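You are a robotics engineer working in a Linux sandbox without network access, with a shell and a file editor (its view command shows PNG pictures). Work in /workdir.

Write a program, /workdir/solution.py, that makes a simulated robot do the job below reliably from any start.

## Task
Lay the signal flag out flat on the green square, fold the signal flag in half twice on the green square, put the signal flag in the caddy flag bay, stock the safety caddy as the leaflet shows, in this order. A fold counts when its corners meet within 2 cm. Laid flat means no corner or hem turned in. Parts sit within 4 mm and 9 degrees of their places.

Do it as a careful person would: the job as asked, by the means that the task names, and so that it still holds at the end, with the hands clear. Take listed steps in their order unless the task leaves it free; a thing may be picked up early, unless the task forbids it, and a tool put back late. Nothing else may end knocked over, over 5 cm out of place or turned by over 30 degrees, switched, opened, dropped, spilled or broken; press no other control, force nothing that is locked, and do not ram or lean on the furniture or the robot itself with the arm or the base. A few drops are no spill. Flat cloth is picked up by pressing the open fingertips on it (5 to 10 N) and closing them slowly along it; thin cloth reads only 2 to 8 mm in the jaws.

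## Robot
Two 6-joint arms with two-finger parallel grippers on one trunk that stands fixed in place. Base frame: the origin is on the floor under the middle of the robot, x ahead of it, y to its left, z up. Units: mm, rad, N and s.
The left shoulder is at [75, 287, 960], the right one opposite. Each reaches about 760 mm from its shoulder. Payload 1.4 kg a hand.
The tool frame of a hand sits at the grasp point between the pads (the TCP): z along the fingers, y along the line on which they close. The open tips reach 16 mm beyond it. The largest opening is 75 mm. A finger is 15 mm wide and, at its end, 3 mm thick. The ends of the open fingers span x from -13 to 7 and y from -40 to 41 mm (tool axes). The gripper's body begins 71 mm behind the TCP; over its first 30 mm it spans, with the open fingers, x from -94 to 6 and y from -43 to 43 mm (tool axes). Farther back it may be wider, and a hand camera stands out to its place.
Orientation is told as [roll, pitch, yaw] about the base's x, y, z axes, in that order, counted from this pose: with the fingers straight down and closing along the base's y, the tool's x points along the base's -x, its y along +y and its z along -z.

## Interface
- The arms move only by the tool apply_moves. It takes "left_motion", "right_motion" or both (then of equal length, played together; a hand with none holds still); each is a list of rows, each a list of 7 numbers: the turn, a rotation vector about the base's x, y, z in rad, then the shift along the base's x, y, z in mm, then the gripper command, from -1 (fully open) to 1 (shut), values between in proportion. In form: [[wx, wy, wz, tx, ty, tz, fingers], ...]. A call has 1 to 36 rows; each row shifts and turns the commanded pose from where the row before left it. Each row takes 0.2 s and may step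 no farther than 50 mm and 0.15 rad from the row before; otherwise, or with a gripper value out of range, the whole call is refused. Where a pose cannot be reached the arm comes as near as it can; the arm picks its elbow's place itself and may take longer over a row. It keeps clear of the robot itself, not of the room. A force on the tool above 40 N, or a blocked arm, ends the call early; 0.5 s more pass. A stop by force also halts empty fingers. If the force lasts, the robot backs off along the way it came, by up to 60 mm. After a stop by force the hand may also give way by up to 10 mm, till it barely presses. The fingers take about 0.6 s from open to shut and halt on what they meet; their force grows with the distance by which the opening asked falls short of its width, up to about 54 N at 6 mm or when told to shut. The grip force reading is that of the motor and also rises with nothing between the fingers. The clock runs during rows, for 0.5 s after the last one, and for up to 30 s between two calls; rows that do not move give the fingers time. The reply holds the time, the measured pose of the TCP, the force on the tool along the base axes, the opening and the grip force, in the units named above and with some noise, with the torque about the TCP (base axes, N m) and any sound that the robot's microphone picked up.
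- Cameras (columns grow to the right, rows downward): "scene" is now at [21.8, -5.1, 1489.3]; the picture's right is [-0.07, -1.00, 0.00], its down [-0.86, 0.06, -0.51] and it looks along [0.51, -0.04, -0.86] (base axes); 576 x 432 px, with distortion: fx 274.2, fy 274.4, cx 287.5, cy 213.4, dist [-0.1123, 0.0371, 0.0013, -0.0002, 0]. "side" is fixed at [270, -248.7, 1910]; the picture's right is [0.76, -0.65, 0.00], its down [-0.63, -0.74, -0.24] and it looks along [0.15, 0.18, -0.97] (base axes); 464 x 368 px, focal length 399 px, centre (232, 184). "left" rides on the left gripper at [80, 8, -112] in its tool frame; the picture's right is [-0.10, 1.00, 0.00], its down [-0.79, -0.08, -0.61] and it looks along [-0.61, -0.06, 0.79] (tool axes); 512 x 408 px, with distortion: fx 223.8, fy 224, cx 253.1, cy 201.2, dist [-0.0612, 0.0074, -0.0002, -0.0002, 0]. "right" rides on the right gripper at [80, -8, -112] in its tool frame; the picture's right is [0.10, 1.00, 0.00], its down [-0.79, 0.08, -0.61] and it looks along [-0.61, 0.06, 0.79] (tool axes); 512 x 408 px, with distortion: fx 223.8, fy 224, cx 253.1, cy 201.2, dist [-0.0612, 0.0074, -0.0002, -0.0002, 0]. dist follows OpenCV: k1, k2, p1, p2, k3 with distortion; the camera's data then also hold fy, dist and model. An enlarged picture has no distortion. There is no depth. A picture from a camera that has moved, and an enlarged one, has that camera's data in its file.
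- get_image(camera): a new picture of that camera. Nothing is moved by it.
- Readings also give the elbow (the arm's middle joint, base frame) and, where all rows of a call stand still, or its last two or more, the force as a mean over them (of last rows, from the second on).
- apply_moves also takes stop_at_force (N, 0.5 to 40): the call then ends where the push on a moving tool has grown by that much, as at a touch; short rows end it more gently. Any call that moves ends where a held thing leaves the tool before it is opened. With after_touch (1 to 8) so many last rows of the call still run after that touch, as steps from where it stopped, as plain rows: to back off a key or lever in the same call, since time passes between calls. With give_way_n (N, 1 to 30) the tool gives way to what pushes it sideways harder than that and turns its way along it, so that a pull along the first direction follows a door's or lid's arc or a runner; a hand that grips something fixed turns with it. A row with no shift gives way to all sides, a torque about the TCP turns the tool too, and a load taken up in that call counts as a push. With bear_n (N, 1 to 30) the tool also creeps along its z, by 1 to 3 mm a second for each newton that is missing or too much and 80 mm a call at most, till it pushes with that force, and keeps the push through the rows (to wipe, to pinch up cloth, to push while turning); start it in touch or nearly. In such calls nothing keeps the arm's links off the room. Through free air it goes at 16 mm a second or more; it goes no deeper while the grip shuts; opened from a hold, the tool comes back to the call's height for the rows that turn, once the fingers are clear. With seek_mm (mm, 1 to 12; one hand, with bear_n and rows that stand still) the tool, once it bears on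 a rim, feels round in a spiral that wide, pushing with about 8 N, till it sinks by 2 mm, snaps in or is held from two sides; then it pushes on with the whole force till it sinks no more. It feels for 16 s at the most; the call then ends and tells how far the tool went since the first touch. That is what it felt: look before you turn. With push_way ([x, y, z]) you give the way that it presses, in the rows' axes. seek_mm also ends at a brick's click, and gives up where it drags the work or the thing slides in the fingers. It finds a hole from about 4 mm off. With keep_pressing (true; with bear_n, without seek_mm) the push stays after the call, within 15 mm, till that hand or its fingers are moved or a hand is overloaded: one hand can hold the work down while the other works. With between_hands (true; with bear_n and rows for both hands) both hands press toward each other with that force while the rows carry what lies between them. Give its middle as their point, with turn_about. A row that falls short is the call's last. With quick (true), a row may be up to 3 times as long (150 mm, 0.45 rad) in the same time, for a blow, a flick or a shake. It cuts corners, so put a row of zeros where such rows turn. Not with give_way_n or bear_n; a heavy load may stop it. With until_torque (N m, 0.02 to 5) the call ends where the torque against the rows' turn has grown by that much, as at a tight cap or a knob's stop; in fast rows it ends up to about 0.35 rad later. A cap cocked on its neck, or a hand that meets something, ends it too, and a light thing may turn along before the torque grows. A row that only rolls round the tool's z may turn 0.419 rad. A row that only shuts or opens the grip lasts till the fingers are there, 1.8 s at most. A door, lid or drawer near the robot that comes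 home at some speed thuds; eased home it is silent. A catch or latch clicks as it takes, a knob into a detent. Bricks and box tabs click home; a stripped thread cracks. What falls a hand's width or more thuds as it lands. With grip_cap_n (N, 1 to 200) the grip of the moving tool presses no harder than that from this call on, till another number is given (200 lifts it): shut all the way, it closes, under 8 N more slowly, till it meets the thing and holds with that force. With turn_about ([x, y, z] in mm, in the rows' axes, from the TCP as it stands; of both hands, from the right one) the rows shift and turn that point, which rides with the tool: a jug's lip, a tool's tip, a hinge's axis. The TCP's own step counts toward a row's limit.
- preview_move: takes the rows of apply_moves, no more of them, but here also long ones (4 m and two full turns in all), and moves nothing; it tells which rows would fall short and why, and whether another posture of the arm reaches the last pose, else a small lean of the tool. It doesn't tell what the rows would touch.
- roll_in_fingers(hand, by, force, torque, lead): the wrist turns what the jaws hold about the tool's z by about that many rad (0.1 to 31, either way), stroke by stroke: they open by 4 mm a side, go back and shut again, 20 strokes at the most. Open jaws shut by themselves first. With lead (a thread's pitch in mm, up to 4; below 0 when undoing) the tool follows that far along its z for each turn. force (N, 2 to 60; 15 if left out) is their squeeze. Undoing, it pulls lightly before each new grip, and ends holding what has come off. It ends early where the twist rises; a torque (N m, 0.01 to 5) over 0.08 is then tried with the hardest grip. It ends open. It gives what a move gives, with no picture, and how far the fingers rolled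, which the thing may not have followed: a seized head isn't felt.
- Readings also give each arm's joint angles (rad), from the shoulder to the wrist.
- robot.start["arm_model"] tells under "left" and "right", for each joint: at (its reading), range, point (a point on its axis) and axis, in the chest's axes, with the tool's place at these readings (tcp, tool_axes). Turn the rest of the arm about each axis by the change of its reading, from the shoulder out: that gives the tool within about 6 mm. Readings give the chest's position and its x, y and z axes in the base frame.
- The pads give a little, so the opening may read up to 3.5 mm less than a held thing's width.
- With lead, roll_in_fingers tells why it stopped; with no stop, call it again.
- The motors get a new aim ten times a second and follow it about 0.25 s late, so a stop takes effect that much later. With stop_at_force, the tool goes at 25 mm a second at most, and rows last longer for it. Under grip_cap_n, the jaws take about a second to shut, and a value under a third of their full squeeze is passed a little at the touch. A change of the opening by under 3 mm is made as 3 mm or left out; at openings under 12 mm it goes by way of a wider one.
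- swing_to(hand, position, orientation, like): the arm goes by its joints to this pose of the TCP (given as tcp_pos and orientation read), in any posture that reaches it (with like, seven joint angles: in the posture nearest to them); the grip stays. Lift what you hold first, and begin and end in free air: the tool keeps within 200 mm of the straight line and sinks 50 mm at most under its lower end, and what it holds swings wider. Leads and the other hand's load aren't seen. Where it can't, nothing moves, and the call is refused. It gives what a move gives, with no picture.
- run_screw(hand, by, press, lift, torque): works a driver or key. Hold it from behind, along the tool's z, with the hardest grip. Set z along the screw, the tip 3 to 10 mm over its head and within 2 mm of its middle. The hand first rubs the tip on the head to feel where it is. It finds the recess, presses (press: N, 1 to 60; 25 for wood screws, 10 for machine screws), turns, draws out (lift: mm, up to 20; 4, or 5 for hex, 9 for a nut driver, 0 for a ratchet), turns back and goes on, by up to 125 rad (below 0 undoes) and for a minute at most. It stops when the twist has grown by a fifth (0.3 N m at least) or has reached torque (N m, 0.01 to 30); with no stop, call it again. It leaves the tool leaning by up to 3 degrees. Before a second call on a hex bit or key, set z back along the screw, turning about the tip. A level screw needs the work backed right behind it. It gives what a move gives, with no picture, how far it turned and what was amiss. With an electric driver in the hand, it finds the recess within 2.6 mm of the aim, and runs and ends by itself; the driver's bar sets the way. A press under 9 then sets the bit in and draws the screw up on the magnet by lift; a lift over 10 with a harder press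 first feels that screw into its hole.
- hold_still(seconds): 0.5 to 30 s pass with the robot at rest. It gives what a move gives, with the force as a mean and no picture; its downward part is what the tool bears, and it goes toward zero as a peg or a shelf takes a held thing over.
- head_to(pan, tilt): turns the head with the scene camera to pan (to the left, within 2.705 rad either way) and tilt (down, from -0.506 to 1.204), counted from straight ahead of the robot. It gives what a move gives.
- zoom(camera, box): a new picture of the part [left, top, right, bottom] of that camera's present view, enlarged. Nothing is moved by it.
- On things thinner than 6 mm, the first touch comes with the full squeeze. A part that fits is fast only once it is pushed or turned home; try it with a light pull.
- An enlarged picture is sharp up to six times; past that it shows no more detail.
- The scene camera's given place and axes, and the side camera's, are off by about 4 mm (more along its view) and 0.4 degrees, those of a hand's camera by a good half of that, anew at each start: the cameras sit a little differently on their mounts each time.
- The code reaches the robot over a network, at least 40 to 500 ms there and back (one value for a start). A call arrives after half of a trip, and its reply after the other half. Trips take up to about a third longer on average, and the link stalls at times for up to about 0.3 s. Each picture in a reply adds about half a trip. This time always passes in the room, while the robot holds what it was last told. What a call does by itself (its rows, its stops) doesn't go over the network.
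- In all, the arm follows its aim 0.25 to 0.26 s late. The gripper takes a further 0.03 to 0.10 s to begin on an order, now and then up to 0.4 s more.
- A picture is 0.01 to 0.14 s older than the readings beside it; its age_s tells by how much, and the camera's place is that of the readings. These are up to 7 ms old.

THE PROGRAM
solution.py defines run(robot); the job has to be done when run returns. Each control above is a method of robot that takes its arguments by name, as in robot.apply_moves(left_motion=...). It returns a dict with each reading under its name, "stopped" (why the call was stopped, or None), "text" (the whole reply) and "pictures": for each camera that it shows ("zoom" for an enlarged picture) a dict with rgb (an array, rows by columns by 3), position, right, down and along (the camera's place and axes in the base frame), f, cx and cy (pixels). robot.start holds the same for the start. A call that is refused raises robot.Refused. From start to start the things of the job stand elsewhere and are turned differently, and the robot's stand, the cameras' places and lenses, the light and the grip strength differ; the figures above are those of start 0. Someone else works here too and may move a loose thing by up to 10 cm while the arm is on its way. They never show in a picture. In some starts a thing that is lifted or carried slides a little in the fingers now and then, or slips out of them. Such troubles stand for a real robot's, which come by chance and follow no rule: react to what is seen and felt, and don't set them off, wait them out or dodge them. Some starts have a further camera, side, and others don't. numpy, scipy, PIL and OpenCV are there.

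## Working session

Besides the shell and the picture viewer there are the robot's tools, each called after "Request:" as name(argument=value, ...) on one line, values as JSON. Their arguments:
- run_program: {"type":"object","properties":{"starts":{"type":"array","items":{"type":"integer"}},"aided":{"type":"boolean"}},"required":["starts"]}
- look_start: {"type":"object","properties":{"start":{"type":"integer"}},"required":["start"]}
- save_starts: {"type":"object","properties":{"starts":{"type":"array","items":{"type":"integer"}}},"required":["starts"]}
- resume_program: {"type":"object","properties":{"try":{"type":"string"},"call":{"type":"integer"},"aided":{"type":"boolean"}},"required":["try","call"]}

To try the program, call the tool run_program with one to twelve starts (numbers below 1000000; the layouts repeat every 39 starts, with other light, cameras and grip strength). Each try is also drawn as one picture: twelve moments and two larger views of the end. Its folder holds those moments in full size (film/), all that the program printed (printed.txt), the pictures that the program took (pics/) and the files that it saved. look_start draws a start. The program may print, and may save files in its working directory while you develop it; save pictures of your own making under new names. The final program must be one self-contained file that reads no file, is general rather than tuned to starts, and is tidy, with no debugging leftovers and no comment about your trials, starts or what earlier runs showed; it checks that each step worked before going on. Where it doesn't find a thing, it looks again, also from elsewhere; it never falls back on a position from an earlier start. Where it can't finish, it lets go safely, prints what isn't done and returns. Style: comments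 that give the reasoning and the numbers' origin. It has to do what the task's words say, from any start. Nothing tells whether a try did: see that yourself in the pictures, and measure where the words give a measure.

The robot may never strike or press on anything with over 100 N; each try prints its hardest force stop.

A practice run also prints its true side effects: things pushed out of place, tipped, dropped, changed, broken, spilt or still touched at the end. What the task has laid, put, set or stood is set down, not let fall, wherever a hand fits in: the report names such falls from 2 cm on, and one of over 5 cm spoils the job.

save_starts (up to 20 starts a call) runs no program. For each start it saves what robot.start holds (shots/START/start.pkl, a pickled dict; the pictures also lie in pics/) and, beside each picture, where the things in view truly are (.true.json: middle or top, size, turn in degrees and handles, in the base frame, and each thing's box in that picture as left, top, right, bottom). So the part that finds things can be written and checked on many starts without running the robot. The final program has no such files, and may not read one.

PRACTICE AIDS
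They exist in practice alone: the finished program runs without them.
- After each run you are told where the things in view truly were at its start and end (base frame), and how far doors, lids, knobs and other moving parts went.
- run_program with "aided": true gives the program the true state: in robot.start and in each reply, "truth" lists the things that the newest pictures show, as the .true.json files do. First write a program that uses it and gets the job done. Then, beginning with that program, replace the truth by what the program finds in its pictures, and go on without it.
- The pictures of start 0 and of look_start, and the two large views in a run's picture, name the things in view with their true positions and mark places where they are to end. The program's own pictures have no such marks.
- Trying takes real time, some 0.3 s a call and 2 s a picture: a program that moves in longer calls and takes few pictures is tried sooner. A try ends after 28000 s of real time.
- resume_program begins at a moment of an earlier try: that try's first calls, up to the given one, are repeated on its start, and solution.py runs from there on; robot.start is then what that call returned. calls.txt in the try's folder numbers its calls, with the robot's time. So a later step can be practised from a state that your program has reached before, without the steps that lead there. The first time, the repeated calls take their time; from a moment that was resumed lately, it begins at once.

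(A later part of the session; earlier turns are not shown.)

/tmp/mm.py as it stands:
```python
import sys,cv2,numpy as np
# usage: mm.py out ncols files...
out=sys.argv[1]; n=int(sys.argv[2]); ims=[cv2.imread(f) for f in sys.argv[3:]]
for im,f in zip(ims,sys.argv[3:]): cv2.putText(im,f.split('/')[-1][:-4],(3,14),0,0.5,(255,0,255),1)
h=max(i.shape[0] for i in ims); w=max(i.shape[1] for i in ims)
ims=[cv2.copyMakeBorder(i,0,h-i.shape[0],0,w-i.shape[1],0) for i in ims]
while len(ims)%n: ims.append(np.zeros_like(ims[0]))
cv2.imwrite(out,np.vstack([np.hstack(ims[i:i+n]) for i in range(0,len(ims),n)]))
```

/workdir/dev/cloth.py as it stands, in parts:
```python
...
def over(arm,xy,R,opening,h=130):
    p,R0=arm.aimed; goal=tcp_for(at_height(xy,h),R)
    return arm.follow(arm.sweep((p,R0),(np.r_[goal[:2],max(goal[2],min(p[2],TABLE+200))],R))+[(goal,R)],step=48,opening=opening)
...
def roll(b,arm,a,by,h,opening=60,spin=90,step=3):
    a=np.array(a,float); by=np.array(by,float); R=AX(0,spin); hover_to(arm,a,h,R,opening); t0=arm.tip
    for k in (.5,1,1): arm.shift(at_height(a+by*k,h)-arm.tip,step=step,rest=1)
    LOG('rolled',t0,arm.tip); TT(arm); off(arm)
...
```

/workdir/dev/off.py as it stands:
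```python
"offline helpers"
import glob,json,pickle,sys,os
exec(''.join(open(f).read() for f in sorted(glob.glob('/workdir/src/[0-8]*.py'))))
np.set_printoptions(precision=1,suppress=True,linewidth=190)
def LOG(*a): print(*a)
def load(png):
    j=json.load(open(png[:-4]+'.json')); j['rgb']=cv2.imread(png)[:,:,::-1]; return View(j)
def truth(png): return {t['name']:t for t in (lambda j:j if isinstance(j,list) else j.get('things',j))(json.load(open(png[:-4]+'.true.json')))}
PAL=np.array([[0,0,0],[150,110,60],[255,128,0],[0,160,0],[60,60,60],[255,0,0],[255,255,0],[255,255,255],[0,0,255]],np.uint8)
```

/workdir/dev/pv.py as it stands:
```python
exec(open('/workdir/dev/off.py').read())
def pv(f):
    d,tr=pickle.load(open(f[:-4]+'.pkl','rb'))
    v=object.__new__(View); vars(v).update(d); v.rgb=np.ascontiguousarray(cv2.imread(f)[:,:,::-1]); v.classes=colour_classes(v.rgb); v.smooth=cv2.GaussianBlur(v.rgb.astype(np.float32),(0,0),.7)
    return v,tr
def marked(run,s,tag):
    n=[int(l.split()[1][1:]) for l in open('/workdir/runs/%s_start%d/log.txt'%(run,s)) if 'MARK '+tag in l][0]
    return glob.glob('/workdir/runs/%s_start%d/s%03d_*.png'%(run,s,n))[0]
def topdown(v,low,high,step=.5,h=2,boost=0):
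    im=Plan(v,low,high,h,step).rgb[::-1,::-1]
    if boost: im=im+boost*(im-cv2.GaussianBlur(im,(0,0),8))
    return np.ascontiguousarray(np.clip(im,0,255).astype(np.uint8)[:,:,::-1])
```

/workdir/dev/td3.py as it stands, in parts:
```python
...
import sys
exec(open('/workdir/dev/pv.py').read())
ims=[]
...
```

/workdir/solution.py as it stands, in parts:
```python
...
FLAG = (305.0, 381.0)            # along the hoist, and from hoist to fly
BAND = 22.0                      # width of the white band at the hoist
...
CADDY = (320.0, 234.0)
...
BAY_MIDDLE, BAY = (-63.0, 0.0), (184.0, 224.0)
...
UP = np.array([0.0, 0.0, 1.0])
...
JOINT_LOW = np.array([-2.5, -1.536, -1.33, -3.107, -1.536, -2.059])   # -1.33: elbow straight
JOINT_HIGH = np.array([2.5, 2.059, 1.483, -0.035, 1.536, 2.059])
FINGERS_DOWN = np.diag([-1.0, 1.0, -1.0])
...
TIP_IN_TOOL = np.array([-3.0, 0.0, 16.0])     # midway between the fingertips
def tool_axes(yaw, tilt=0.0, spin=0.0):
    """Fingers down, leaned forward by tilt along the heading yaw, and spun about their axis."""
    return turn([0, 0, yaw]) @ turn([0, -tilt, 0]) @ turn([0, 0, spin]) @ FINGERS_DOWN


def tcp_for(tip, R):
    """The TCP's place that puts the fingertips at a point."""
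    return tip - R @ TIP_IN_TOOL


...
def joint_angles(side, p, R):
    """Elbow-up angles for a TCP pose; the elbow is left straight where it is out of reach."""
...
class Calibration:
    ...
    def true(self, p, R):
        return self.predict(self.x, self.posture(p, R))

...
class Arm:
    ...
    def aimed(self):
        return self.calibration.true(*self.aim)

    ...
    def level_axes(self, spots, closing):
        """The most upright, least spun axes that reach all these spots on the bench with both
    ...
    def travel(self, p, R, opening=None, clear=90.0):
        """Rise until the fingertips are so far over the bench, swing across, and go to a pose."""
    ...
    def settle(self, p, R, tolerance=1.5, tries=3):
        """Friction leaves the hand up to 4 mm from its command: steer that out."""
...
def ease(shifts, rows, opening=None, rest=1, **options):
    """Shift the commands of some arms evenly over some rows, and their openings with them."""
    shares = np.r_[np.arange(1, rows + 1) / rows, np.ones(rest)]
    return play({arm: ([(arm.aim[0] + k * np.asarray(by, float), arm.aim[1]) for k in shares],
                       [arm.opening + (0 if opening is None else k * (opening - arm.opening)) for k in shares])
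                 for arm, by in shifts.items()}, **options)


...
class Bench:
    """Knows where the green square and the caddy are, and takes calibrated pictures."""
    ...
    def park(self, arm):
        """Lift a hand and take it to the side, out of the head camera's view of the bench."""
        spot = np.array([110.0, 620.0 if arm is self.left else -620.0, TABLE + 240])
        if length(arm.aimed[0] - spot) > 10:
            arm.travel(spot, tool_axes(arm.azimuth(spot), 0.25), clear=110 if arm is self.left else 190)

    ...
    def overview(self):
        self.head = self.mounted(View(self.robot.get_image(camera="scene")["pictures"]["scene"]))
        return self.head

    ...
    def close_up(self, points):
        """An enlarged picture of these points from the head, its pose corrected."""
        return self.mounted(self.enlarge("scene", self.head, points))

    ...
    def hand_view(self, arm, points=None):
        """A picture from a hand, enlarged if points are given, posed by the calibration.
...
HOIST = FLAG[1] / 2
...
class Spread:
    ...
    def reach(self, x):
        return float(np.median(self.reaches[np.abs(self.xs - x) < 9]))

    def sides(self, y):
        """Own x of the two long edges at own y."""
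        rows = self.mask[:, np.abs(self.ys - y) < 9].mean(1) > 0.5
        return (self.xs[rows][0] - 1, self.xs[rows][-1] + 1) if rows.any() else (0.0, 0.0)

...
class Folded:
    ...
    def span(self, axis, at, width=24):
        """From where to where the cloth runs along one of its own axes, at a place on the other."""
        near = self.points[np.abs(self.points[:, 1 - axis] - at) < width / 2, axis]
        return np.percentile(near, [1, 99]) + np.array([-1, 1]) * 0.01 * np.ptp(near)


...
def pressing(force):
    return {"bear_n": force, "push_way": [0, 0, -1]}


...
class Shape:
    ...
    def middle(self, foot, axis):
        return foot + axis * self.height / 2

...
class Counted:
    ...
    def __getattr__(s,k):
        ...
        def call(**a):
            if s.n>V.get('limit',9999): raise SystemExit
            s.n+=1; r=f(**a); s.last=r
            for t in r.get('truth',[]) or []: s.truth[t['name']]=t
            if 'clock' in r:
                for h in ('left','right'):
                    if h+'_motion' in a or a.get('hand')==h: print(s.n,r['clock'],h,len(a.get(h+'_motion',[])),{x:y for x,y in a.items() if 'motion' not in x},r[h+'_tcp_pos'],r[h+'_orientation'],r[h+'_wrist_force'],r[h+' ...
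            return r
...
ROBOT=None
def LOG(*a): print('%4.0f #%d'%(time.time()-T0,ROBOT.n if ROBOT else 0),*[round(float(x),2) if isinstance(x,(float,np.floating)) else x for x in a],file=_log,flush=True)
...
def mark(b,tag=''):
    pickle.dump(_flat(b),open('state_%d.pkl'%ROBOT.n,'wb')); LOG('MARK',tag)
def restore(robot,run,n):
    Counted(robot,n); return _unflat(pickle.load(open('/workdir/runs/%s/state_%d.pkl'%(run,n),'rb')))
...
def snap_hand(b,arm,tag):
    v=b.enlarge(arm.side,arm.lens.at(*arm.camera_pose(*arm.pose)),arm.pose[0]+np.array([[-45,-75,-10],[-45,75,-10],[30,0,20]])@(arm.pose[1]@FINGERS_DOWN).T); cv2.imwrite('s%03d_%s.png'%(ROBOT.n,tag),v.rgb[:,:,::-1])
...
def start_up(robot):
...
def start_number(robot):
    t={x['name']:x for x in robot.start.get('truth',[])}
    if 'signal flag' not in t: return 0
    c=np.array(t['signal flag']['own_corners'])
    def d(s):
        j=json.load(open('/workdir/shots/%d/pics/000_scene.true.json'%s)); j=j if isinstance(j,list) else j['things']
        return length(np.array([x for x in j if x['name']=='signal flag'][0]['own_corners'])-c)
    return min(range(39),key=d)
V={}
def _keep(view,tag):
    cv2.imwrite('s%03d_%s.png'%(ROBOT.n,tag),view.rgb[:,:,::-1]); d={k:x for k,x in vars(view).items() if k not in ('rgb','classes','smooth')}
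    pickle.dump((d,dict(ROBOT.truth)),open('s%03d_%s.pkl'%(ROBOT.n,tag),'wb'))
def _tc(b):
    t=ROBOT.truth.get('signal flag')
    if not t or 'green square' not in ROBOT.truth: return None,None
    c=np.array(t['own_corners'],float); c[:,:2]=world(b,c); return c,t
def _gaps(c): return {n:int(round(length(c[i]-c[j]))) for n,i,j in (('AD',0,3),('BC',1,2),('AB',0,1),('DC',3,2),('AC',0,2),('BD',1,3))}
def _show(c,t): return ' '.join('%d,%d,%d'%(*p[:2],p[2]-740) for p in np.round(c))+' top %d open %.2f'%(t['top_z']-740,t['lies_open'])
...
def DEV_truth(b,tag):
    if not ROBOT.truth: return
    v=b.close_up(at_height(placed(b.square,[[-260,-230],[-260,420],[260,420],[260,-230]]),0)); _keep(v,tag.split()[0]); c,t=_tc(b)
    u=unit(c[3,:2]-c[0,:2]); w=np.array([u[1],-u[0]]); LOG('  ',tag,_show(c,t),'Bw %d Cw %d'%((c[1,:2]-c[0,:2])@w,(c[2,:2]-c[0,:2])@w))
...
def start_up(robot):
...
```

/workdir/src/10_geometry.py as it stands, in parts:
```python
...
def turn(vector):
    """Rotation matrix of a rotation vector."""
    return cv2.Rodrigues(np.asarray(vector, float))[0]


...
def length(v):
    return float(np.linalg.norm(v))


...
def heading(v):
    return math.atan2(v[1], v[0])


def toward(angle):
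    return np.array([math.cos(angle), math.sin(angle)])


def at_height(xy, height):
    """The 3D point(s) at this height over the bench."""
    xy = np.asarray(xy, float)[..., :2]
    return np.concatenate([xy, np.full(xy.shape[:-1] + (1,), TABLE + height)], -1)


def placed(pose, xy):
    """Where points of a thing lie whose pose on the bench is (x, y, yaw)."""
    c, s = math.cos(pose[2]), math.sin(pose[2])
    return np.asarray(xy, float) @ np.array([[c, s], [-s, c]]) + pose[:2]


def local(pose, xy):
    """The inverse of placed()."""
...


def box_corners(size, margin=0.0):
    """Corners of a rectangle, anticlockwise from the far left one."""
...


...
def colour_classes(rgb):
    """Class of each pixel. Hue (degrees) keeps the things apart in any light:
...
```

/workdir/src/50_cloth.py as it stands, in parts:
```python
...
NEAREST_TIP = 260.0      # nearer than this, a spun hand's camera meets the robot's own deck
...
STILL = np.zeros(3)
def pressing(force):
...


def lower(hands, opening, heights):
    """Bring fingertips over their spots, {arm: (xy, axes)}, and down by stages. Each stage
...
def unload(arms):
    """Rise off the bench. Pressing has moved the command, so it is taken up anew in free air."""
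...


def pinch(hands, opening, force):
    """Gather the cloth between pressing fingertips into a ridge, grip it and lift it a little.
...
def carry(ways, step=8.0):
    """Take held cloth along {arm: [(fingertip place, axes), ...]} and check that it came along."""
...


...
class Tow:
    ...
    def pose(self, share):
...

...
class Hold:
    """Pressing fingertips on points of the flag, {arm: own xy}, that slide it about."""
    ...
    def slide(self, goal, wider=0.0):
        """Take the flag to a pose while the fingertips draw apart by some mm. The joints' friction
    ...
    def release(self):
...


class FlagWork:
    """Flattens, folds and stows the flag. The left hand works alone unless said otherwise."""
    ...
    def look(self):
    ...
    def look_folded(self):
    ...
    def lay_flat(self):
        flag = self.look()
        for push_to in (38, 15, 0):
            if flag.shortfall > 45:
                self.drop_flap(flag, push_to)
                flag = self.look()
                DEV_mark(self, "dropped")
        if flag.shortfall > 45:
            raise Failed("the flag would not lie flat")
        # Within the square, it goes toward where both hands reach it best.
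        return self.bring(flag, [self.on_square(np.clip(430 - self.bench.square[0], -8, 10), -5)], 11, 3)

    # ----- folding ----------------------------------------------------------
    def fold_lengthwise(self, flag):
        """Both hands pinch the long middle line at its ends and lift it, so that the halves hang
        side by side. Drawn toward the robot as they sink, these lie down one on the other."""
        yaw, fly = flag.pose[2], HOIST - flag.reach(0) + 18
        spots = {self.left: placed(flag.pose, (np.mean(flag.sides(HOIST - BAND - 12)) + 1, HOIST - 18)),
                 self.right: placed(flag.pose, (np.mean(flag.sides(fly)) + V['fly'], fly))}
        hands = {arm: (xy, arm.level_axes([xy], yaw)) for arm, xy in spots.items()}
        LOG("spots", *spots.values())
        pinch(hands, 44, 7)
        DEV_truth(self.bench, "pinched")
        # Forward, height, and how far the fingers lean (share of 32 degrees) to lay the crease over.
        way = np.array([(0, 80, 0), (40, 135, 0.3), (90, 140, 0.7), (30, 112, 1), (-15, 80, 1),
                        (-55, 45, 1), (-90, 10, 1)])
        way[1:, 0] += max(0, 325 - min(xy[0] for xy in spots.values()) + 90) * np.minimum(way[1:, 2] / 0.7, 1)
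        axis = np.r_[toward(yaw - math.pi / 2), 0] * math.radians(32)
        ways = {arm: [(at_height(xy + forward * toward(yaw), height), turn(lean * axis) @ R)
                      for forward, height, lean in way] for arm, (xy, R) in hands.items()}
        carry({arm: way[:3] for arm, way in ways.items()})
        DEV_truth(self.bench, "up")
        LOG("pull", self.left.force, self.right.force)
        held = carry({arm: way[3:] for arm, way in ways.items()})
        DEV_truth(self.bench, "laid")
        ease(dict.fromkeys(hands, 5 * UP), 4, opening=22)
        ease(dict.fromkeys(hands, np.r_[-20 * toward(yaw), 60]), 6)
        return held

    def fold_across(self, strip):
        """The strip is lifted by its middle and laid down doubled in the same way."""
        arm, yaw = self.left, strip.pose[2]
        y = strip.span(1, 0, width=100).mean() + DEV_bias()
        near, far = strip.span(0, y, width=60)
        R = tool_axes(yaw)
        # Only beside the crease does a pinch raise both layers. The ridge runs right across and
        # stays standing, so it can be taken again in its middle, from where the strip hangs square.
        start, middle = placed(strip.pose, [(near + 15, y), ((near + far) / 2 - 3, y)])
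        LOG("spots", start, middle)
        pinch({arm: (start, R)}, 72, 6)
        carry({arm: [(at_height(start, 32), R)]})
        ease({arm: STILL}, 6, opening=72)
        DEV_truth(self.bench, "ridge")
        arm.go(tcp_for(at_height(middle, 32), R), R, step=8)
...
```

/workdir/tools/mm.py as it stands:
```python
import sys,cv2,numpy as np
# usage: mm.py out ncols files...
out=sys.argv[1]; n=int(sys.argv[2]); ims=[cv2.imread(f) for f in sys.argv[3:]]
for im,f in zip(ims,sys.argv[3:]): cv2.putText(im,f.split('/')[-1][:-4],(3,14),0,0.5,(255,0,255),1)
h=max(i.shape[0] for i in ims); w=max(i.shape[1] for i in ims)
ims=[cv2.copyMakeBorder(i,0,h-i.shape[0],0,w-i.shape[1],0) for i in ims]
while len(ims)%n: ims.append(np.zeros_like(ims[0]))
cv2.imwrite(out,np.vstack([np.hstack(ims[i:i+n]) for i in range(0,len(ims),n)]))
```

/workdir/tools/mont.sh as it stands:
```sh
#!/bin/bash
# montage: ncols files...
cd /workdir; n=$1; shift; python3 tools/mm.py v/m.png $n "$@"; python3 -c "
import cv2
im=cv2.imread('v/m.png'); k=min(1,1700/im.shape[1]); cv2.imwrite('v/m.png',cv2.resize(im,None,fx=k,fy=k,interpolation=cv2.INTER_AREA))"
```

View /workdir/v/m.png

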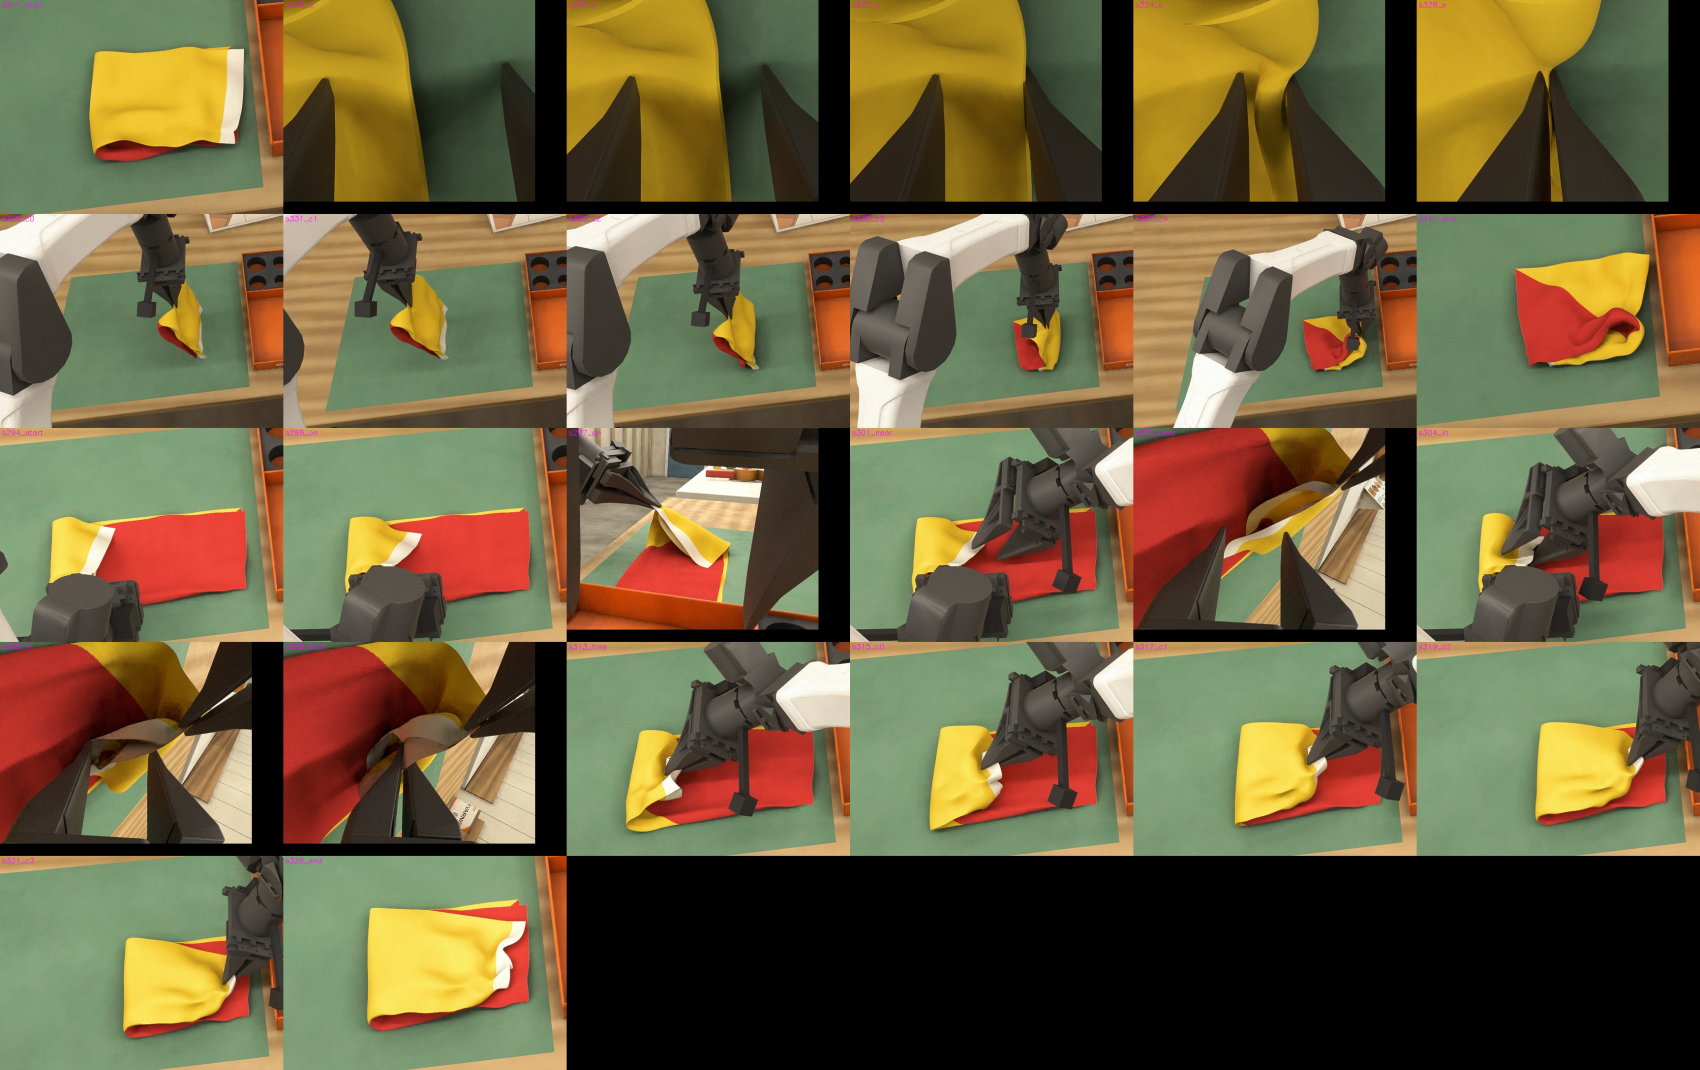

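```bash
cd /workdir && for r in 088 094 098 103 105; do echo "== $r"; sed -n '/^def run/,$p' runs/${r}_*/solution.py | cut -c1-230 | head -14; grep -E "snap|gap" runs/${r}_*/log.txt | cut -c1-110 | tail -4; done; tools/mont.sh 7 $(ls runs/094_*/s*.png | tail -7) $(ls runs/098_*/s*.png| tail -7) $(ls runs/103_*/s*.png) $(ls runs/105_*/s*.png | head -8)
```

```text
== 088
def run(robot):
    b=restore(robot,'086_start0',289); L,R=b.left,b.right; G=Gp(b)
    s0=L.tip[:2]; e=np.array([364.7,36.6]); v=unit(e-s0); yaw=heading(np.array([-v[1],v[0]]))
    fold_two(b,s0,e,yaw,([(15,35,5,90,40),(50,70,18,90,35)],[(110,105,30,90,35)],[(170,115,30,85,38)],[(-110,85,20,70,42)],[(-60,60,10,25,48)],[(-25,40,3,-35,48),(0,18,0,-90,45)]))
  56 #297 snap t3 [[468,204,775],[499,19,740],[494,13,741],[491,150,765]] 846.0 0.27
  71 #299 snap t4 [[497,78,760],[500,19,740],[493,12,741],[487,79,760]] 825.0 0.25
 107 #301 snap t5 [[492,47,751],[504,18,740],[495,7,741],[484,56,745]] 789.0 0.24
 134 #305 snap end [[490,45,750],[504,18,740],[495,7,741],[485,56,744]] 788.0 0.25
== 094
def run(robot): fold_try(robot,([(12,28,0,65,45),(45,50,0,30,47),(90,55,0,-10,48),(140,62,15,-50,46)],[(-140,98,55,-75,35)],[(-60,116,85,-85,25)],[(0,116,92,-90,22)],[(5,95,52,-90,35)],[(3,60,22,-90,45)],[(0,18,0,-90,45)]))
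 129 #301 snap t4 [[460,23,741],[498,18,740],[490,8,741],[447,32,741]] 848.0 0.22
 140 #303 snap t5 [[456,18,741],[498,18,740],[489,7,741],[432,45,741]] 816.0 0.23
 152 #305 snap t6 [[454,12,741],[497,18,740],[488,7,741],[429,43,741]] 780.0 0.22
 174 #309 snap end [[454,12,741],[498,18,740],[488,7,741],[428,42,741]] 780.0 0.22
== 098
def run(robot): fold_try(robot,([(12,28,0,65,45),(45,50,0,30,47),(85,58,8,-10,47),(125,100,70,-55,35),(170,128,130,-85,20)],[(-90,135,165,-110,10)],[(-15,132,180,-115,5)],[(-10,112,160,-110,10)],[(-5,105,110,-100,22)],[(0,100,70,-
 159 #302 snap t4 [[501,46,740],[488,4,740],[479,-5,742],[476,63,742]] 839.0 0.24
 177 #304 snap t5 [[495,34,740],[486,3,740],[474,-7,743],[452,62,744]] 854.0 0.22
 208 #306 snap t6 [[472,3,754],[485,3,740],[470,-8,740],[416,33,752]] 799.0 0.21
 234 #310 snap end [[472,0,753],[485,3,740],[471,-8,740],[417,30,753]] 797.0 0.21
== 103
def run(robot):
    b=restore(robot,'075_start0',260); L,R=b.left,b.right; G=Gp(b); snap_f(b,'start')
    if not fold_one(b): return
    margin_pinch(b)
    shift2(b,{L:[0,-15,40]},step=8); snap_f(b,'lifted')
   1 #261 snap start [[325,398,740],[314,24,740],[605,7,740],[629,385,740]] 753.0 1.0
 129 #277 snap one [[518,390,740],[495,15,740],[484,16,741],[495,390,741]] 758.0 0.48
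 174 #289 gap 1.8
 195 #293 snap lifted [[518,339,784],[511,42,740],[497,40,741],[497,360,775]] 813.0 0.41
== 105
def run(robot):
    b=restore(robot,'103_start0',277); L,R=b.left,b.right; snap_f(b,'start')
    A,B,C,D=corners(b); v=unit(B-A); u=np.array([-v[1],v[0]]); c=(A+B)/2-8*u
    watch(b,(440,-190),h=130,tilt=35); pts=([340,200,TABLE],[560,200,TABLE-10],[450,200,TABLE+220],[340,60,TABLE])
    ridge_pinch(b,c,u); s0=L.tip[:2]; yaw=heading(u)
    P=lambda k,h,t,r=0:(at_height(s0-v*k,h),turn(np.r_[u,0]*math.radians(r))@AX(t,0,yaw))
    for j,q in enumerate(([(0,70,8)],[(0,125,4)],[(0,180,0)],[(-60,185,0)],[(0,150,0),(40,120,3,-10)],[(90,60,8,-25)],[(125,15,12,-35)])):
        goto2(b,{L:[P(*x) for x in q]},step=9); snap_r(b,'t%d'%j,pts); mark(b)
        if j in (0,2): snap_f(b,'f')
    open2(b,(L,),30,rows=4); shift2(b,{L:[0,30,70]},step=12)
    aside(b,L); snap_at(b,[430,230,TABLE],'end',r=130); GAPS4(b); mark(b,'e')
 228 #304 snap t4 [[552,212,741],[553,209,740],[555,202,740],[495,270,740]] 898.0 0.13
 243 #306 snap t5 [[555,191,740],[557,193,740],[555,184,741],[495,275,740]] 835.0 0.19
 256 #308 snap t6 [[554,186,741],[556,188,741],[554,188,742],[498,274,740]] 788.0 0.21
 280 #312 snap end [[554,186,741],[555,187,741],[554,188,742],[499,274,740]] 792.0 0.22
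```

View /workdir/v/m.png

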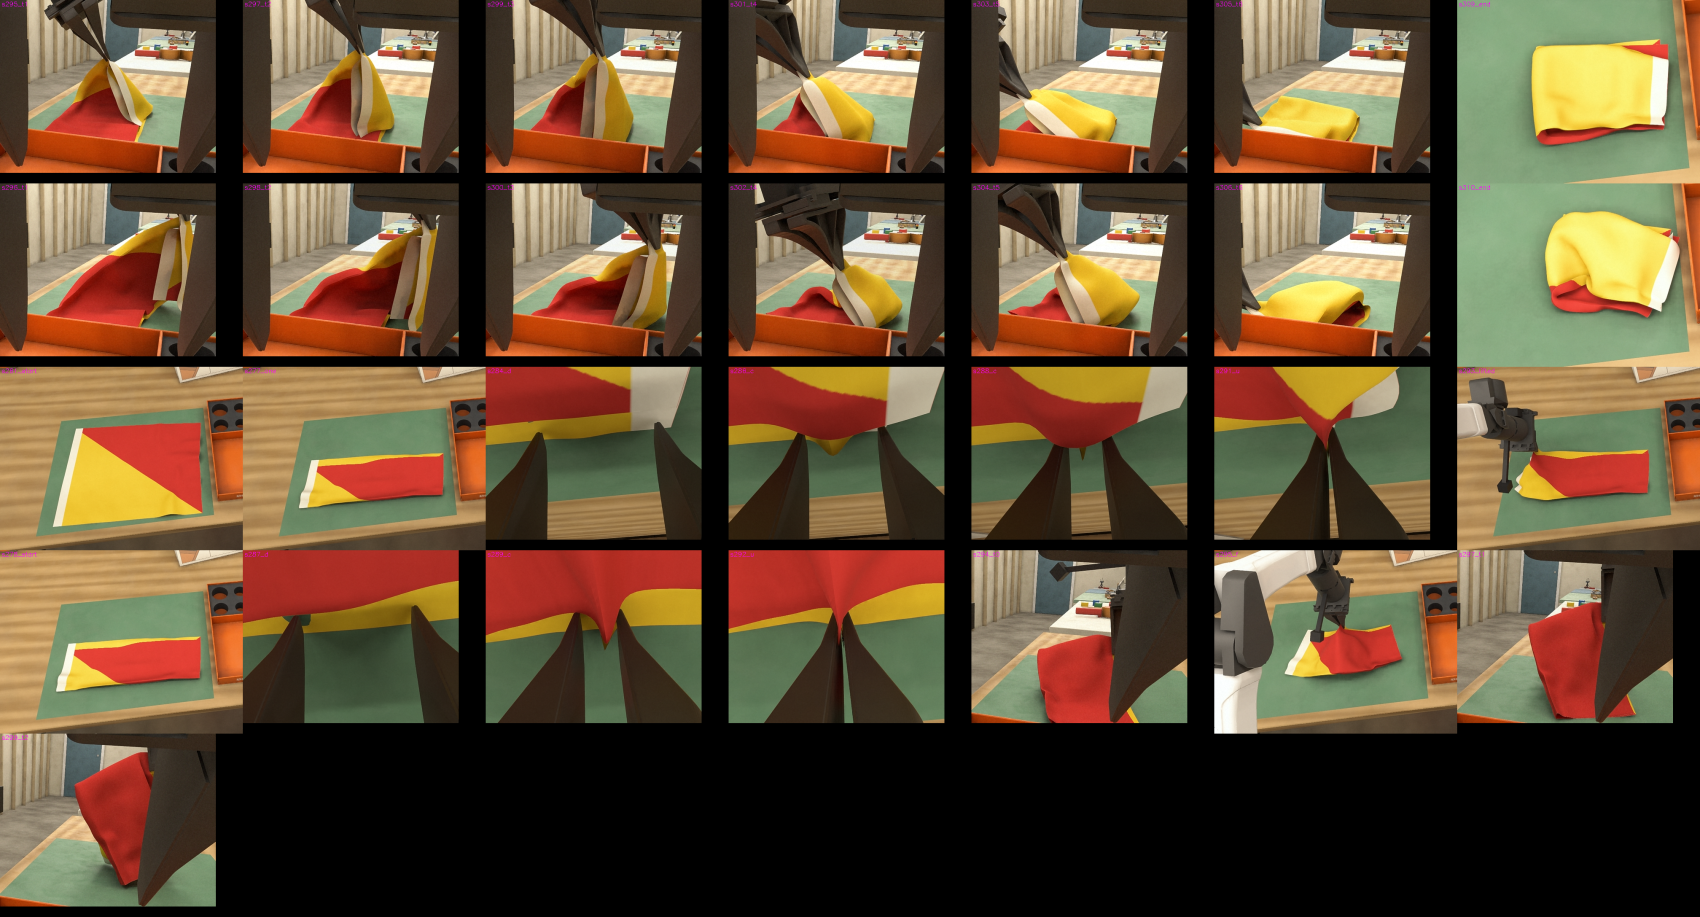

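```bash
cd /workdir && cp src/50_cloth.py dev/old50.py && python3 - <<'E'
s=open('src/50_cloth.py').read()
a=s.index('    def fold_lengthwise(self, flag):'); 
new='''    def fold_lengthwise(self, flag):
        """Both hands pinch the long middle line at its ends and lift it, so that the halves hang
        side by side. Drawn toward the robot as they sink, these lie down one on the other.
        Tells whether both grips held."""
        yaw, fly = flag.pose[2], HOIST - flag.reach(0) + 18
        spots = {self.left: placed(flag.pose, (np.mean(flag.sides(HOIST - BAND - 12)) + 1, HOIST - 18)),
                 self.right: placed(flag.pose, (np.mean(flag.sides(fly)) + V['fly'], fly))}
        hands = {arm: (xy, arm.level_axes([xy], yaw)) for arm, xy in spots.items()}
        LOG("spots", *spots.values())
        pinch(hands, 44, 7)
        DEV_truth(self.bench, "pinched")
        # The crease ends as near as the deck and the square allow. The hems touch down on the
        # shallow part of the way, which turns them outward and not under.
        end = max(325, self.bench.square[0] - 160) - min(xy[0] for xy in spots.values())
        far = end + 235
        # Forward, height, and how far the fingers lean (share of 32 degrees) to lay the crease over.
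        way = np.array([(0, 80, 0), (0.4 * far, 145, 0.3), (far, 152, 0.7), (far - 20, 135, 0.8),
                        (end + 90, 88, 1), (end + 40, 50, 1), (end, 10, 1)])
        axis = np.r_[toward(yaw - math.pi / 2), 0] * math.radians(32)
        ways = {arm: [(at_height(xy + forward * toward(yaw), height), turn(lean * axis) @ R)
                      for forward, height, lean in way] for arm, (xy, R) in hands.items()}
        held = carry({arm: way[:3] for arm, way in ways.items()})
        DEV_truth(self.bench, "up")
        if held:
            held = carry({arm: way[3:] for arm, way in ways.items()})
            DEV_truth(self.bench, "laid")
        if not held:
            carry({arm: [(at_height(arm.tip, 12), arm.aimed[1])] for arm in hands})
            DEV_truth(self.bench, "lowered")
        ease(dict.fromkeys(hands, 5 * UP), 4, opening=22 if held else 50)
        ease(dict.fromkeys(hands, np.r_[-20 * held * toward(yaw), 60]), 6)
        return held

    def spread_out(self):
        """Draw the long edges apart again after the flag has sunk together along its middle."""
        for side in (-1, 1):
            heap = self.look_folded()
            ends = dict(zip((self.right, self.left), heap.span(1, 0, width=100) + (45, -45)))
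            spans = {arm: heap.span(0, y) for arm, y in ends.items()}
            hold = {arm: (spans[arm][side > 0] - side * 22, y) for arm, y in ends.items()}
            run = FLAG[0] + 20 - min(np.ptp(span) for span in spans.values())
            if side < 0:
                run = min(run, min(placed(heap.pose, own)[0] for own in hold.values()) - NEAREST_TIP)
            LOG("spread_out", side, spans.values(), run)
            if run > 30:
                hold = Hold(heap.pose, hold)
                goals = [np.r_[placed(heap.pose, (side * far, 0)), heap.pose[2]] for far in np.arange(run, 0, -10)]
                hold.slide(next(filter(hold.reaches, goals), goals[-1]))
                hold.release()

    def take_end(self, arm, edge, inward, bite, *also):
        """Grip all layers at an edge: one finger pins them while the other sweeps the edge up
        against it. Gives the pinned spot and the hand's axes."""
        opening, pin = bite + 14, edge + inward * bite
        spot = pin - inward * (opening / 2 + 1.5)
        R = arm.level_axes([spot, pin, *also], heading(inward))
        # The sweeping finger stands on the bench, lower by the cloth's thickness.
        R = turn(np.cross(np.r_[inward, 0], UP) * V['dip'] / opening) @ R
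        lower({arm: (spot, R)}, opening, (25, 12, 0))
        ease({arm: STILL}, 3, **pressing(8))
        DEV_look(self.bench, arm, "down")
        ease({arm: np.r_[inward * (opening - 19) / 2, 0]}, 10, opening=19, rest=2, **pressing(8))
        DEV_look(self.bench, arm, "swept")
        ease({arm: np.r_[inward * 7, 0]}, 1, opening=0, rest=0)
        unload([arm])
        LOG("took", arm.gap, arm.tip - at_height(pin, 0))
        return pin, R

    def fold_over(self, strip):
        """The hoist end is carried over onto the fly end, on a low arc that lets the fold roll."""
        arm, right = self.left, toward(strip.pose[2] - math.pi / 2)
        for V['bite2'], V['dip'] in V['grips']:
            bite = V['bite2']
            hoist = strip.span(1, 0, width=100)[1]
            near, far = strip.span(0, hoist - 35, width=40)
            x = far - V['inset']
            fly, hoist = strip.span(1, x, width=40)
            inset = x - DEV_corner(self.bench, strip, 0, 3)[0]
            pin, R = self.take_end(arm, placed(strip.pose, (x, hoist)), right, bite, placed(strip.pose, (x, fly + bite)))
            carry({arm: [(at_height(pin + 25 * right, 40), R), (at_height(pin + 60 * right, 62), R)]})
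            DEV_truth(self.bench, "lifted")
            DEV_look(self.bench, arm, "lifted")
            if DEV_both(): break
            carry({arm: [(at_height(pin + 25 * right, 40), R), (at_height(pin - 10 * right, 10), R)]})
            ease({arm: STILL}, 4, opening=40)
            ease({arm: 70 * UP}, 7)
            strip = self.look_folded()
        goal = placed(strip.pose, DEV_corner(self.bench, strip, 1, 2) + (inset, bite))
        LOG("goal", goal, "inset", inset)
        carry({arm: [(at_height(goal - 110 * right, 70), R)]})
        DEV_truth(self.bench, "over")
        DEV_look(self.bench, arm, "over")
        goal = placed(strip.pose, DEV_corner(self.bench, strip, 1, 2) + (inset, bite))
        held = carry({arm: [(at_height(goal - back * right, height), R) for back, height in V['landing']]}, step=6)
        arm.settle(tcp_for(at_height(goal, V['landing'][-1][1]), R), R)
        DEV_truth(self.bench, "landed")
        DEV_look(self.bench, arm, "landed")
        ease({arm: 6 * UP}, 5, opening=26)
        DEV_look(self.bench, arm, "opened")
        ease({arm: 70 * UP}, 9)
        return held

    def stow(self, packet):
        """The right hand takes all four layers at their loose end, which keeps the corners
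        together. The packet then trails over the wall into the bay."""
        arm, left = self.right, toward(packet.pose[2] + math.pi / 2)
        end = packet.span(1, 0, width=100)[0]
        x = packet.span(0, end + 35, width=40)[1] - V['inset3']
        V['dip'] = V['dip3']
        pin, R = self.take_end(arm, placed(packet.pose, (x, packet.span(1, x, width=40)[0])), left, V['bite'])
        DEV_truth(self.bench, "nose")
        # Along the bay's middle line, from its left wall: y and height.
        way = [(150, 58), (112, 62), (40, 55), (-30, 40), (V['bite'] - 106, 20)]
        caddy, upright = self.bench.caddy, tool_axes(self.bench.caddy[2])
        x += BAY_MIDDLE[0] - packet.span(0, 0, width=100).mean()
        held = carry({arm: [(at_height(pin - 5 * left, 50), R)]
                      + [(at_height(placed(caddy, (x, y)), height), upright) for y, height in way]})
        DEV_truth(self.bench, "inbay")
        ease({arm: STILL}, 4, opening=22)
        ease({arm: 70 * UP}, 7)
        return held

'''
s=s[:a]+new
s=s.replace("np.clip(430 - self.bench.square[0], -8, 10), -5)]","np.clip(430 - self.bench.square[0], -8, 10), 8)]")
open('src/50_cloth.py','w').write(s)
E
cat > dev/e134.py <<'E'
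def DEV_corner(b,strip,i,j):
    c,t=_tc(b); return local(strip.pose,(c[i,:2]+c[j,:2])/2)
def DEV_both():
    c=np.array(ROBOT.truth['signal flag']['own_corners']); ok=length(c[0]-c[3])<35 and min(c[0,2],c[3,2])>748; LOG('both',ok); return ok
def DEV_look(b,arm,tag):
    if arm is not b.left: return
    if tag in('down','swept'): return snap_hand(b,arm,'h'+tag)
    R=b.right
    if length(R.aimed[0][:2]-(110,-620))<20:
        p=at_height(placed(b.square,(-30,-400)),200); R.travel(p,tool_axes(1.35,.4),opening=75,clear=190)
    if tag=='opened': DEV_truth(b,tag)
    v,_=b.hand_view(R,arm.tip+np.array([[130,0,40],[-130,0,40],[130,-70,-50],[-130,-70,-50]])); cv2.imwrite('s%03d_r%s.png'%(ROBOT.n,tag),v.rgb[::-1,::-1,::-1])
def run(robot):
    n=start_number(robot)
    try:
        b=start_up(robot); LOG('start',n); mark(b,'ready')
        grips=[[(45,1.5),(45,3),(55,2)],[(32,1.5),(45,1.5),(55,2)],[(45,0),(32,3),(55,2)]][n%3]
        V.update(fly=1,grips=grips,inset=[66,42][n//3%2],landing=[[(60,45),(25,24),(0,12)],[(30,60),(0,45),(0,14)]][n>6],inset3=[66,45][n%2],bite=[36,45][n//2%2],dip3=2.5,limit=520)
        LOG(V); w=FlagWork(b)
        try:
            for k in range(2):
                flag=w.lay_flat(); mark(b,'flat')
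                if w.fold_lengthwise(flag): break
                w.spread_out(); w.look_folded(); mark(b,'respread')
            strip=w.look_folded(); mark(b,'one')
            w.fold_over(strip); packet=w.look_folded(); mark(b,'two')
            w.stow(packet); b.park(b.right); b.overview(); v=b.close_up(at_height(placed(b.caddy,box_corners(CADDY,20)),20)); _keep(v,'bay'); c,t=_tc(b); LOG('BAY',_show(c,t),_gaps(c)); mark(b,'stowed')
        except Failed as e: LOG('FAILED',e)
    except SystemExit: LOG('LIMIT')
E
cat tools/b.sh; tools/b.sh dev/e134.py; python3 -m pyflakes solution.py 2>/dev/null | head; grep -n "def at_height" -A6 src/10_geometry.py; grep -n "def placed" -A12 src/10_geometry.py; ls dev/*.py | xargs grep -ln "class Fake\|class Mock" 
```

```text
#!/bin/bash
# build a development solution: modules + the given experiment
cd /workdir; cat src/[0-8]*.py dev/devhead.py "$@" > solution.py; python3 -m py_compile solution.py
35:def at_height(xy, height):
36-    """The 3D point(s) at this height over the bench."""
37-    xy = np.asarray(xy, float)[..., :2]
38-    return np.concatenate([xy, np.full(xy.shape[:-1] + (1,), TABLE + height)], -1)
39-
40-
41-def placed(pose, xy):
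41:def placed(pose, xy):
42-    """Where points of a thing lie whose pose on the bench is (x, y, yaw)."""
43-    c, s = math.cos(pose[2]), math.sin(pose[2])
44-    return np.asarray(xy, float) @ np.array([[c, s], [-s, c]]) + pose[:2]
45-
46-
47-def local(pose, xy):
48-    """The inverse of placed()."""
49-    c, s = math.cos(pose[2]), math.sin(pose[2])
50-    return (np.asarray(xy, float)[..., :2] - pose[:2]) @ np.array([[c, -s], [s, c]])
51-
52-
53-def box_corners(size, margin=0.0):
dev/cal.py
```

```bash
cd /workdir && cat dev/pv.py | head -30; cat > dev/mock.py <<'E'
# offline dry run: kinematic robot, saved pictures
import os,sys,glob,pickle
os.makedirs('/tmp/mock',exist_ok=True); os.chdir('/tmp/mock')
exec(open('/workdir/solution.py').read())
def load_view(f):
    d,tr=pickle.load(open(f[:-4]+'.pkl','rb')); v=object.__new__(View); vars(v).update(d); v.rgb=cv2.imread(f)[:,:,::-1].copy(); v.classes=classify(v.rgb) if 'classify' in globals() else None; return v,tr
exec(open('/workdir/dev/pv.py').read().split('def topdown')[0].replace("exec(open","#")) if 0 else None
class Fake:
    Refused=RuntimeError; start={}
    def __init__(s): s.low=9; s.rows=0
    def bind(s,b): s.b=b; s.p={a.side:[a.aim[0].copy(),a.aim[1].copy(),75.] for a in (b.left,b.right)}
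    def reply(s):
        r={'stopped':None,'text':'','clock':0}
        for h,(p,R,g) in s.p.items():
            r.update({h+'_tcp_pos':p.tolist(),h+'_orientation':Rotation.from_matrix(R@FINGERS_DOWN.T).as_euler('xyz').tolist(),h+'_finger_gap':max(g,2.),h+'_wrist_force':[0,0,0],h+'_ft_torque':[0,0,0],h+'_grip_force':0})
        return r
    def hold_still(s,**k): return s.reply()
    head_to=hold_still
    def apply_moves(s,**k):
        for h in s.p:
            rows=k.get(h+'_motion',[]); assert len(rows)<=36; s.rows+=len(rows)
            for w in rows:
                assert length(w[:3])<=.15 and length(w[3:6])<=50,w
                s.p[h]=[s.p[h][0]+w[3:6],turn(w[:3])@s.p[h][1],(1-w[6])*37.5]
                q=joint_angles(h,*s.p[h][:2]); room=np.minimum(q-JOINT_LOW,JOINT_HIGH-q); s.low=min(s.low,room.min())
                if room.min()<.03: print('TIGHT',h,s.p[h][0].round(),room.round(2))
            if rows and VERBOSE: a=getattr(s.b,h); p,R=a.calibration.true(*s.p[h][:2]); print('  ',h,len(rows),(p+R@TIP_IN_TOOL).round(),'tilt',round(math.degrees(math.acos(min(1,-R[2,2])))),'gap',round(s.p[h][2]),{x:y for x,y in k.items() if 'motion' not in x and x!='push_way'})
        return s.reply()
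VERBOSE=0
def LOG(*a):
    if VERBOSE: print(*a)
def setup(run,s,tag):
    d='/workdir/runs/%s_start%d'%(run,s); n=[int(l.split()[1][1:]) for l in open(d+'/log.txt') if 'MARK '+tag in l][0]
    f=Fake(); b=restore(f,os.path.basename(d),n); f.bind(b)
    pic=[x for x in sorted(glob.glob(d+'/s*.pkl')) if int(os.path.basename(x)[1:4])<=n][-1][:-4]+'.png'
    v,tr=load_view(pic); ROBOT.truth=tr
    Bench.close_up=lambda self,p:v; Bench.overview=lambda self:v; Bench.enlarge=lambda self,*a:v; Bench.hand_view=lambda self,*a:(v,None)
    return b,f
E
grep -n "class View" -A22 src/10_geometry.py
```

```text
exec(open('/workdir/dev/off.py').read())
def pv(f):
    d,tr=pickle.load(open(f[:-4]+'.pkl','rb'))
    v=object.__new__(View); vars(v).update(d); v.rgb=np.ascontiguousarray(cv2.imread(f)[:,:,::-1]); v.classes=colour_classes(v.rgb); v.smooth=cv2.GaussianBlur(v.rgb.astype(np.float32),(0,0),.7)
    return v,tr
def marked(run,s,tag):
    n=[int(l.split()[1][1:]) for l in open('/workdir/runs/%s_start%d/log.txt'%(run,s)) if 'MARK '+tag in l][0]
    return glob.glob('/workdir/runs/%s_start%d/s%03d_*.png'%(run,s,n))[0]
def topdown(v,low,high,step=.5,h=2,boost=0):
    im=Plan(v,low,high,h,step).rgb[::-1,::-1]
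    if boost: im=im+boost*(im-cv2.GaussianBlur(im,(0,0),8))
    return np.ascontiguousarray(np.clip(im,0,255).astype(np.uint8)[:,:,::-1])
92:class View:
93-    """A picture with its camera: place p and axes R (columns right, down, along)."""
94-
95-    def __init__(self, picture):
96-        self.rgb = np.ascontiguousarray(picture["rgb"])
97-        self.p = np.array(picture["position"], float)
98-        axes = np.array([picture["right"], picture["down"], picture["along"]], float).T
99-        self.R = Rotation.from_matrix(axes).as_matrix()
100-        self.f = np.array([picture["f"], picture.get("fy", picture["f"])], float)
101-        self.centre = np.array([picture["cx"], picture["cy"]], float)
102-        self.dist = np.array(picture.get("dist", np.zeros(5)), float)
103-        self.size = np.array(self.rgb.shape[1::-1])
104-        self.classes = colour_classes(self.rgb)
105-        self.smooth = cv2.GaussianBlur(self.rgb.astype(np.float32), (0, 0), 0.7)
106-
107-    def at(self, p, R):
108-        """The same picture, taken to be from another pose."""
109-        view = copy.copy(self)
110-        view.p, view.R = p, R
111-        return view
112-
113-    def nudged(self, step):
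114-        """The same picture, its camera turned by step[:3] and shifted by step[3:6]."""
```

```bash
cd /workdir && python3 - <<'E'
s=open('dev/mock.py').read()
a=s.index('def load_view'); b=s.index('class Fake')
s=s[:a]+'''def load_view(f):
    d,tr=pickle.load(open(f[:-4]+'.pkl','rb'))
    v=object.__new__(View); vars(v).update(d); v.rgb=np.ascontiguousarray(cv2.imread(f)[:,:,::-1]); v.classes=colour_classes(v.rgb); v.smooth=cv2.GaussianBlur(v.rgb.astype(np.float32),(0,0),.7)
    return v,tr
'''+s[b:]
open('dev/mock.py','w').write(s)
E
cat > /tmp/m1.py <<'E'
exec(open('/workdir/dev/mock.py').read())
V.update(fly=1,grips=[(45,1.5)],inset=50,landing=[(60,45),(25,24),(0,12)],inset3=45,bite=45,dip3=2.5)
DEV_both=lambda:True
for s in (1,7,11):
    VERBOSE=s==7; print('start',s)
    b,f=setup('132',s,'flat'); w=FlagWork(b); w.fold_lengthwise(w.look())
    b,f=setup('132',s,'one'); w=FlagWork(b); w.fold_over(w.look_folded())
    b,f=setup('132',s,'two'); w=FlagWork(b); w.stow(w.look_folded())
    b,f=setup('132',s,'one'); w=FlagWork(b); w.spread_out()
E
python3 /tmp/m1.py 2>&1 | cut -c1-150 | awk '!(/TIGHT/ && ++n>12)' | head -120
```

```text
start 1
Traceback (most recent call last):
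  File "/tmp/m1.py", line 6, in <module>
    b,f=setup('132',s,'flat'); w=FlagWork(b); w.fold_lengthwise(w.look())
        ~~~~~^^^^^^^^^^^^^^^^
  File "<string>", line 36, in setup
ValueError: invalid literal for int() with base 10: 'tat'
```

```bash
cd /workdir && sed -i "s#glob.glob(d+'/s\*.pkl')#glob.glob(d+'/s[0-9]*.pkl')#" dev/mock.py && python3 /tmp/m1.py 2>&1 | cut -c1-150 | awk '!(/TIGHT/ && ++n>12)' | head -120
```

```text
start 1
Traceback (most recent call last):
  File "/tmp/m1.py", line 9, in <module>
    b,f=setup('132',s,'one'); w=FlagWork(b); w.spread_out()
                                             ~~~~~~~~~~~~^^
  File "<string>", line 1315, in spread_out
  File "<string>", line 1315, in <genexpr>
  File "<string>", line 85, in placed
ValueError: setting an array element with a sequence. The requested array has an inhomogeneous shape after 1 dimensions. The detected shape was (2,) +
```

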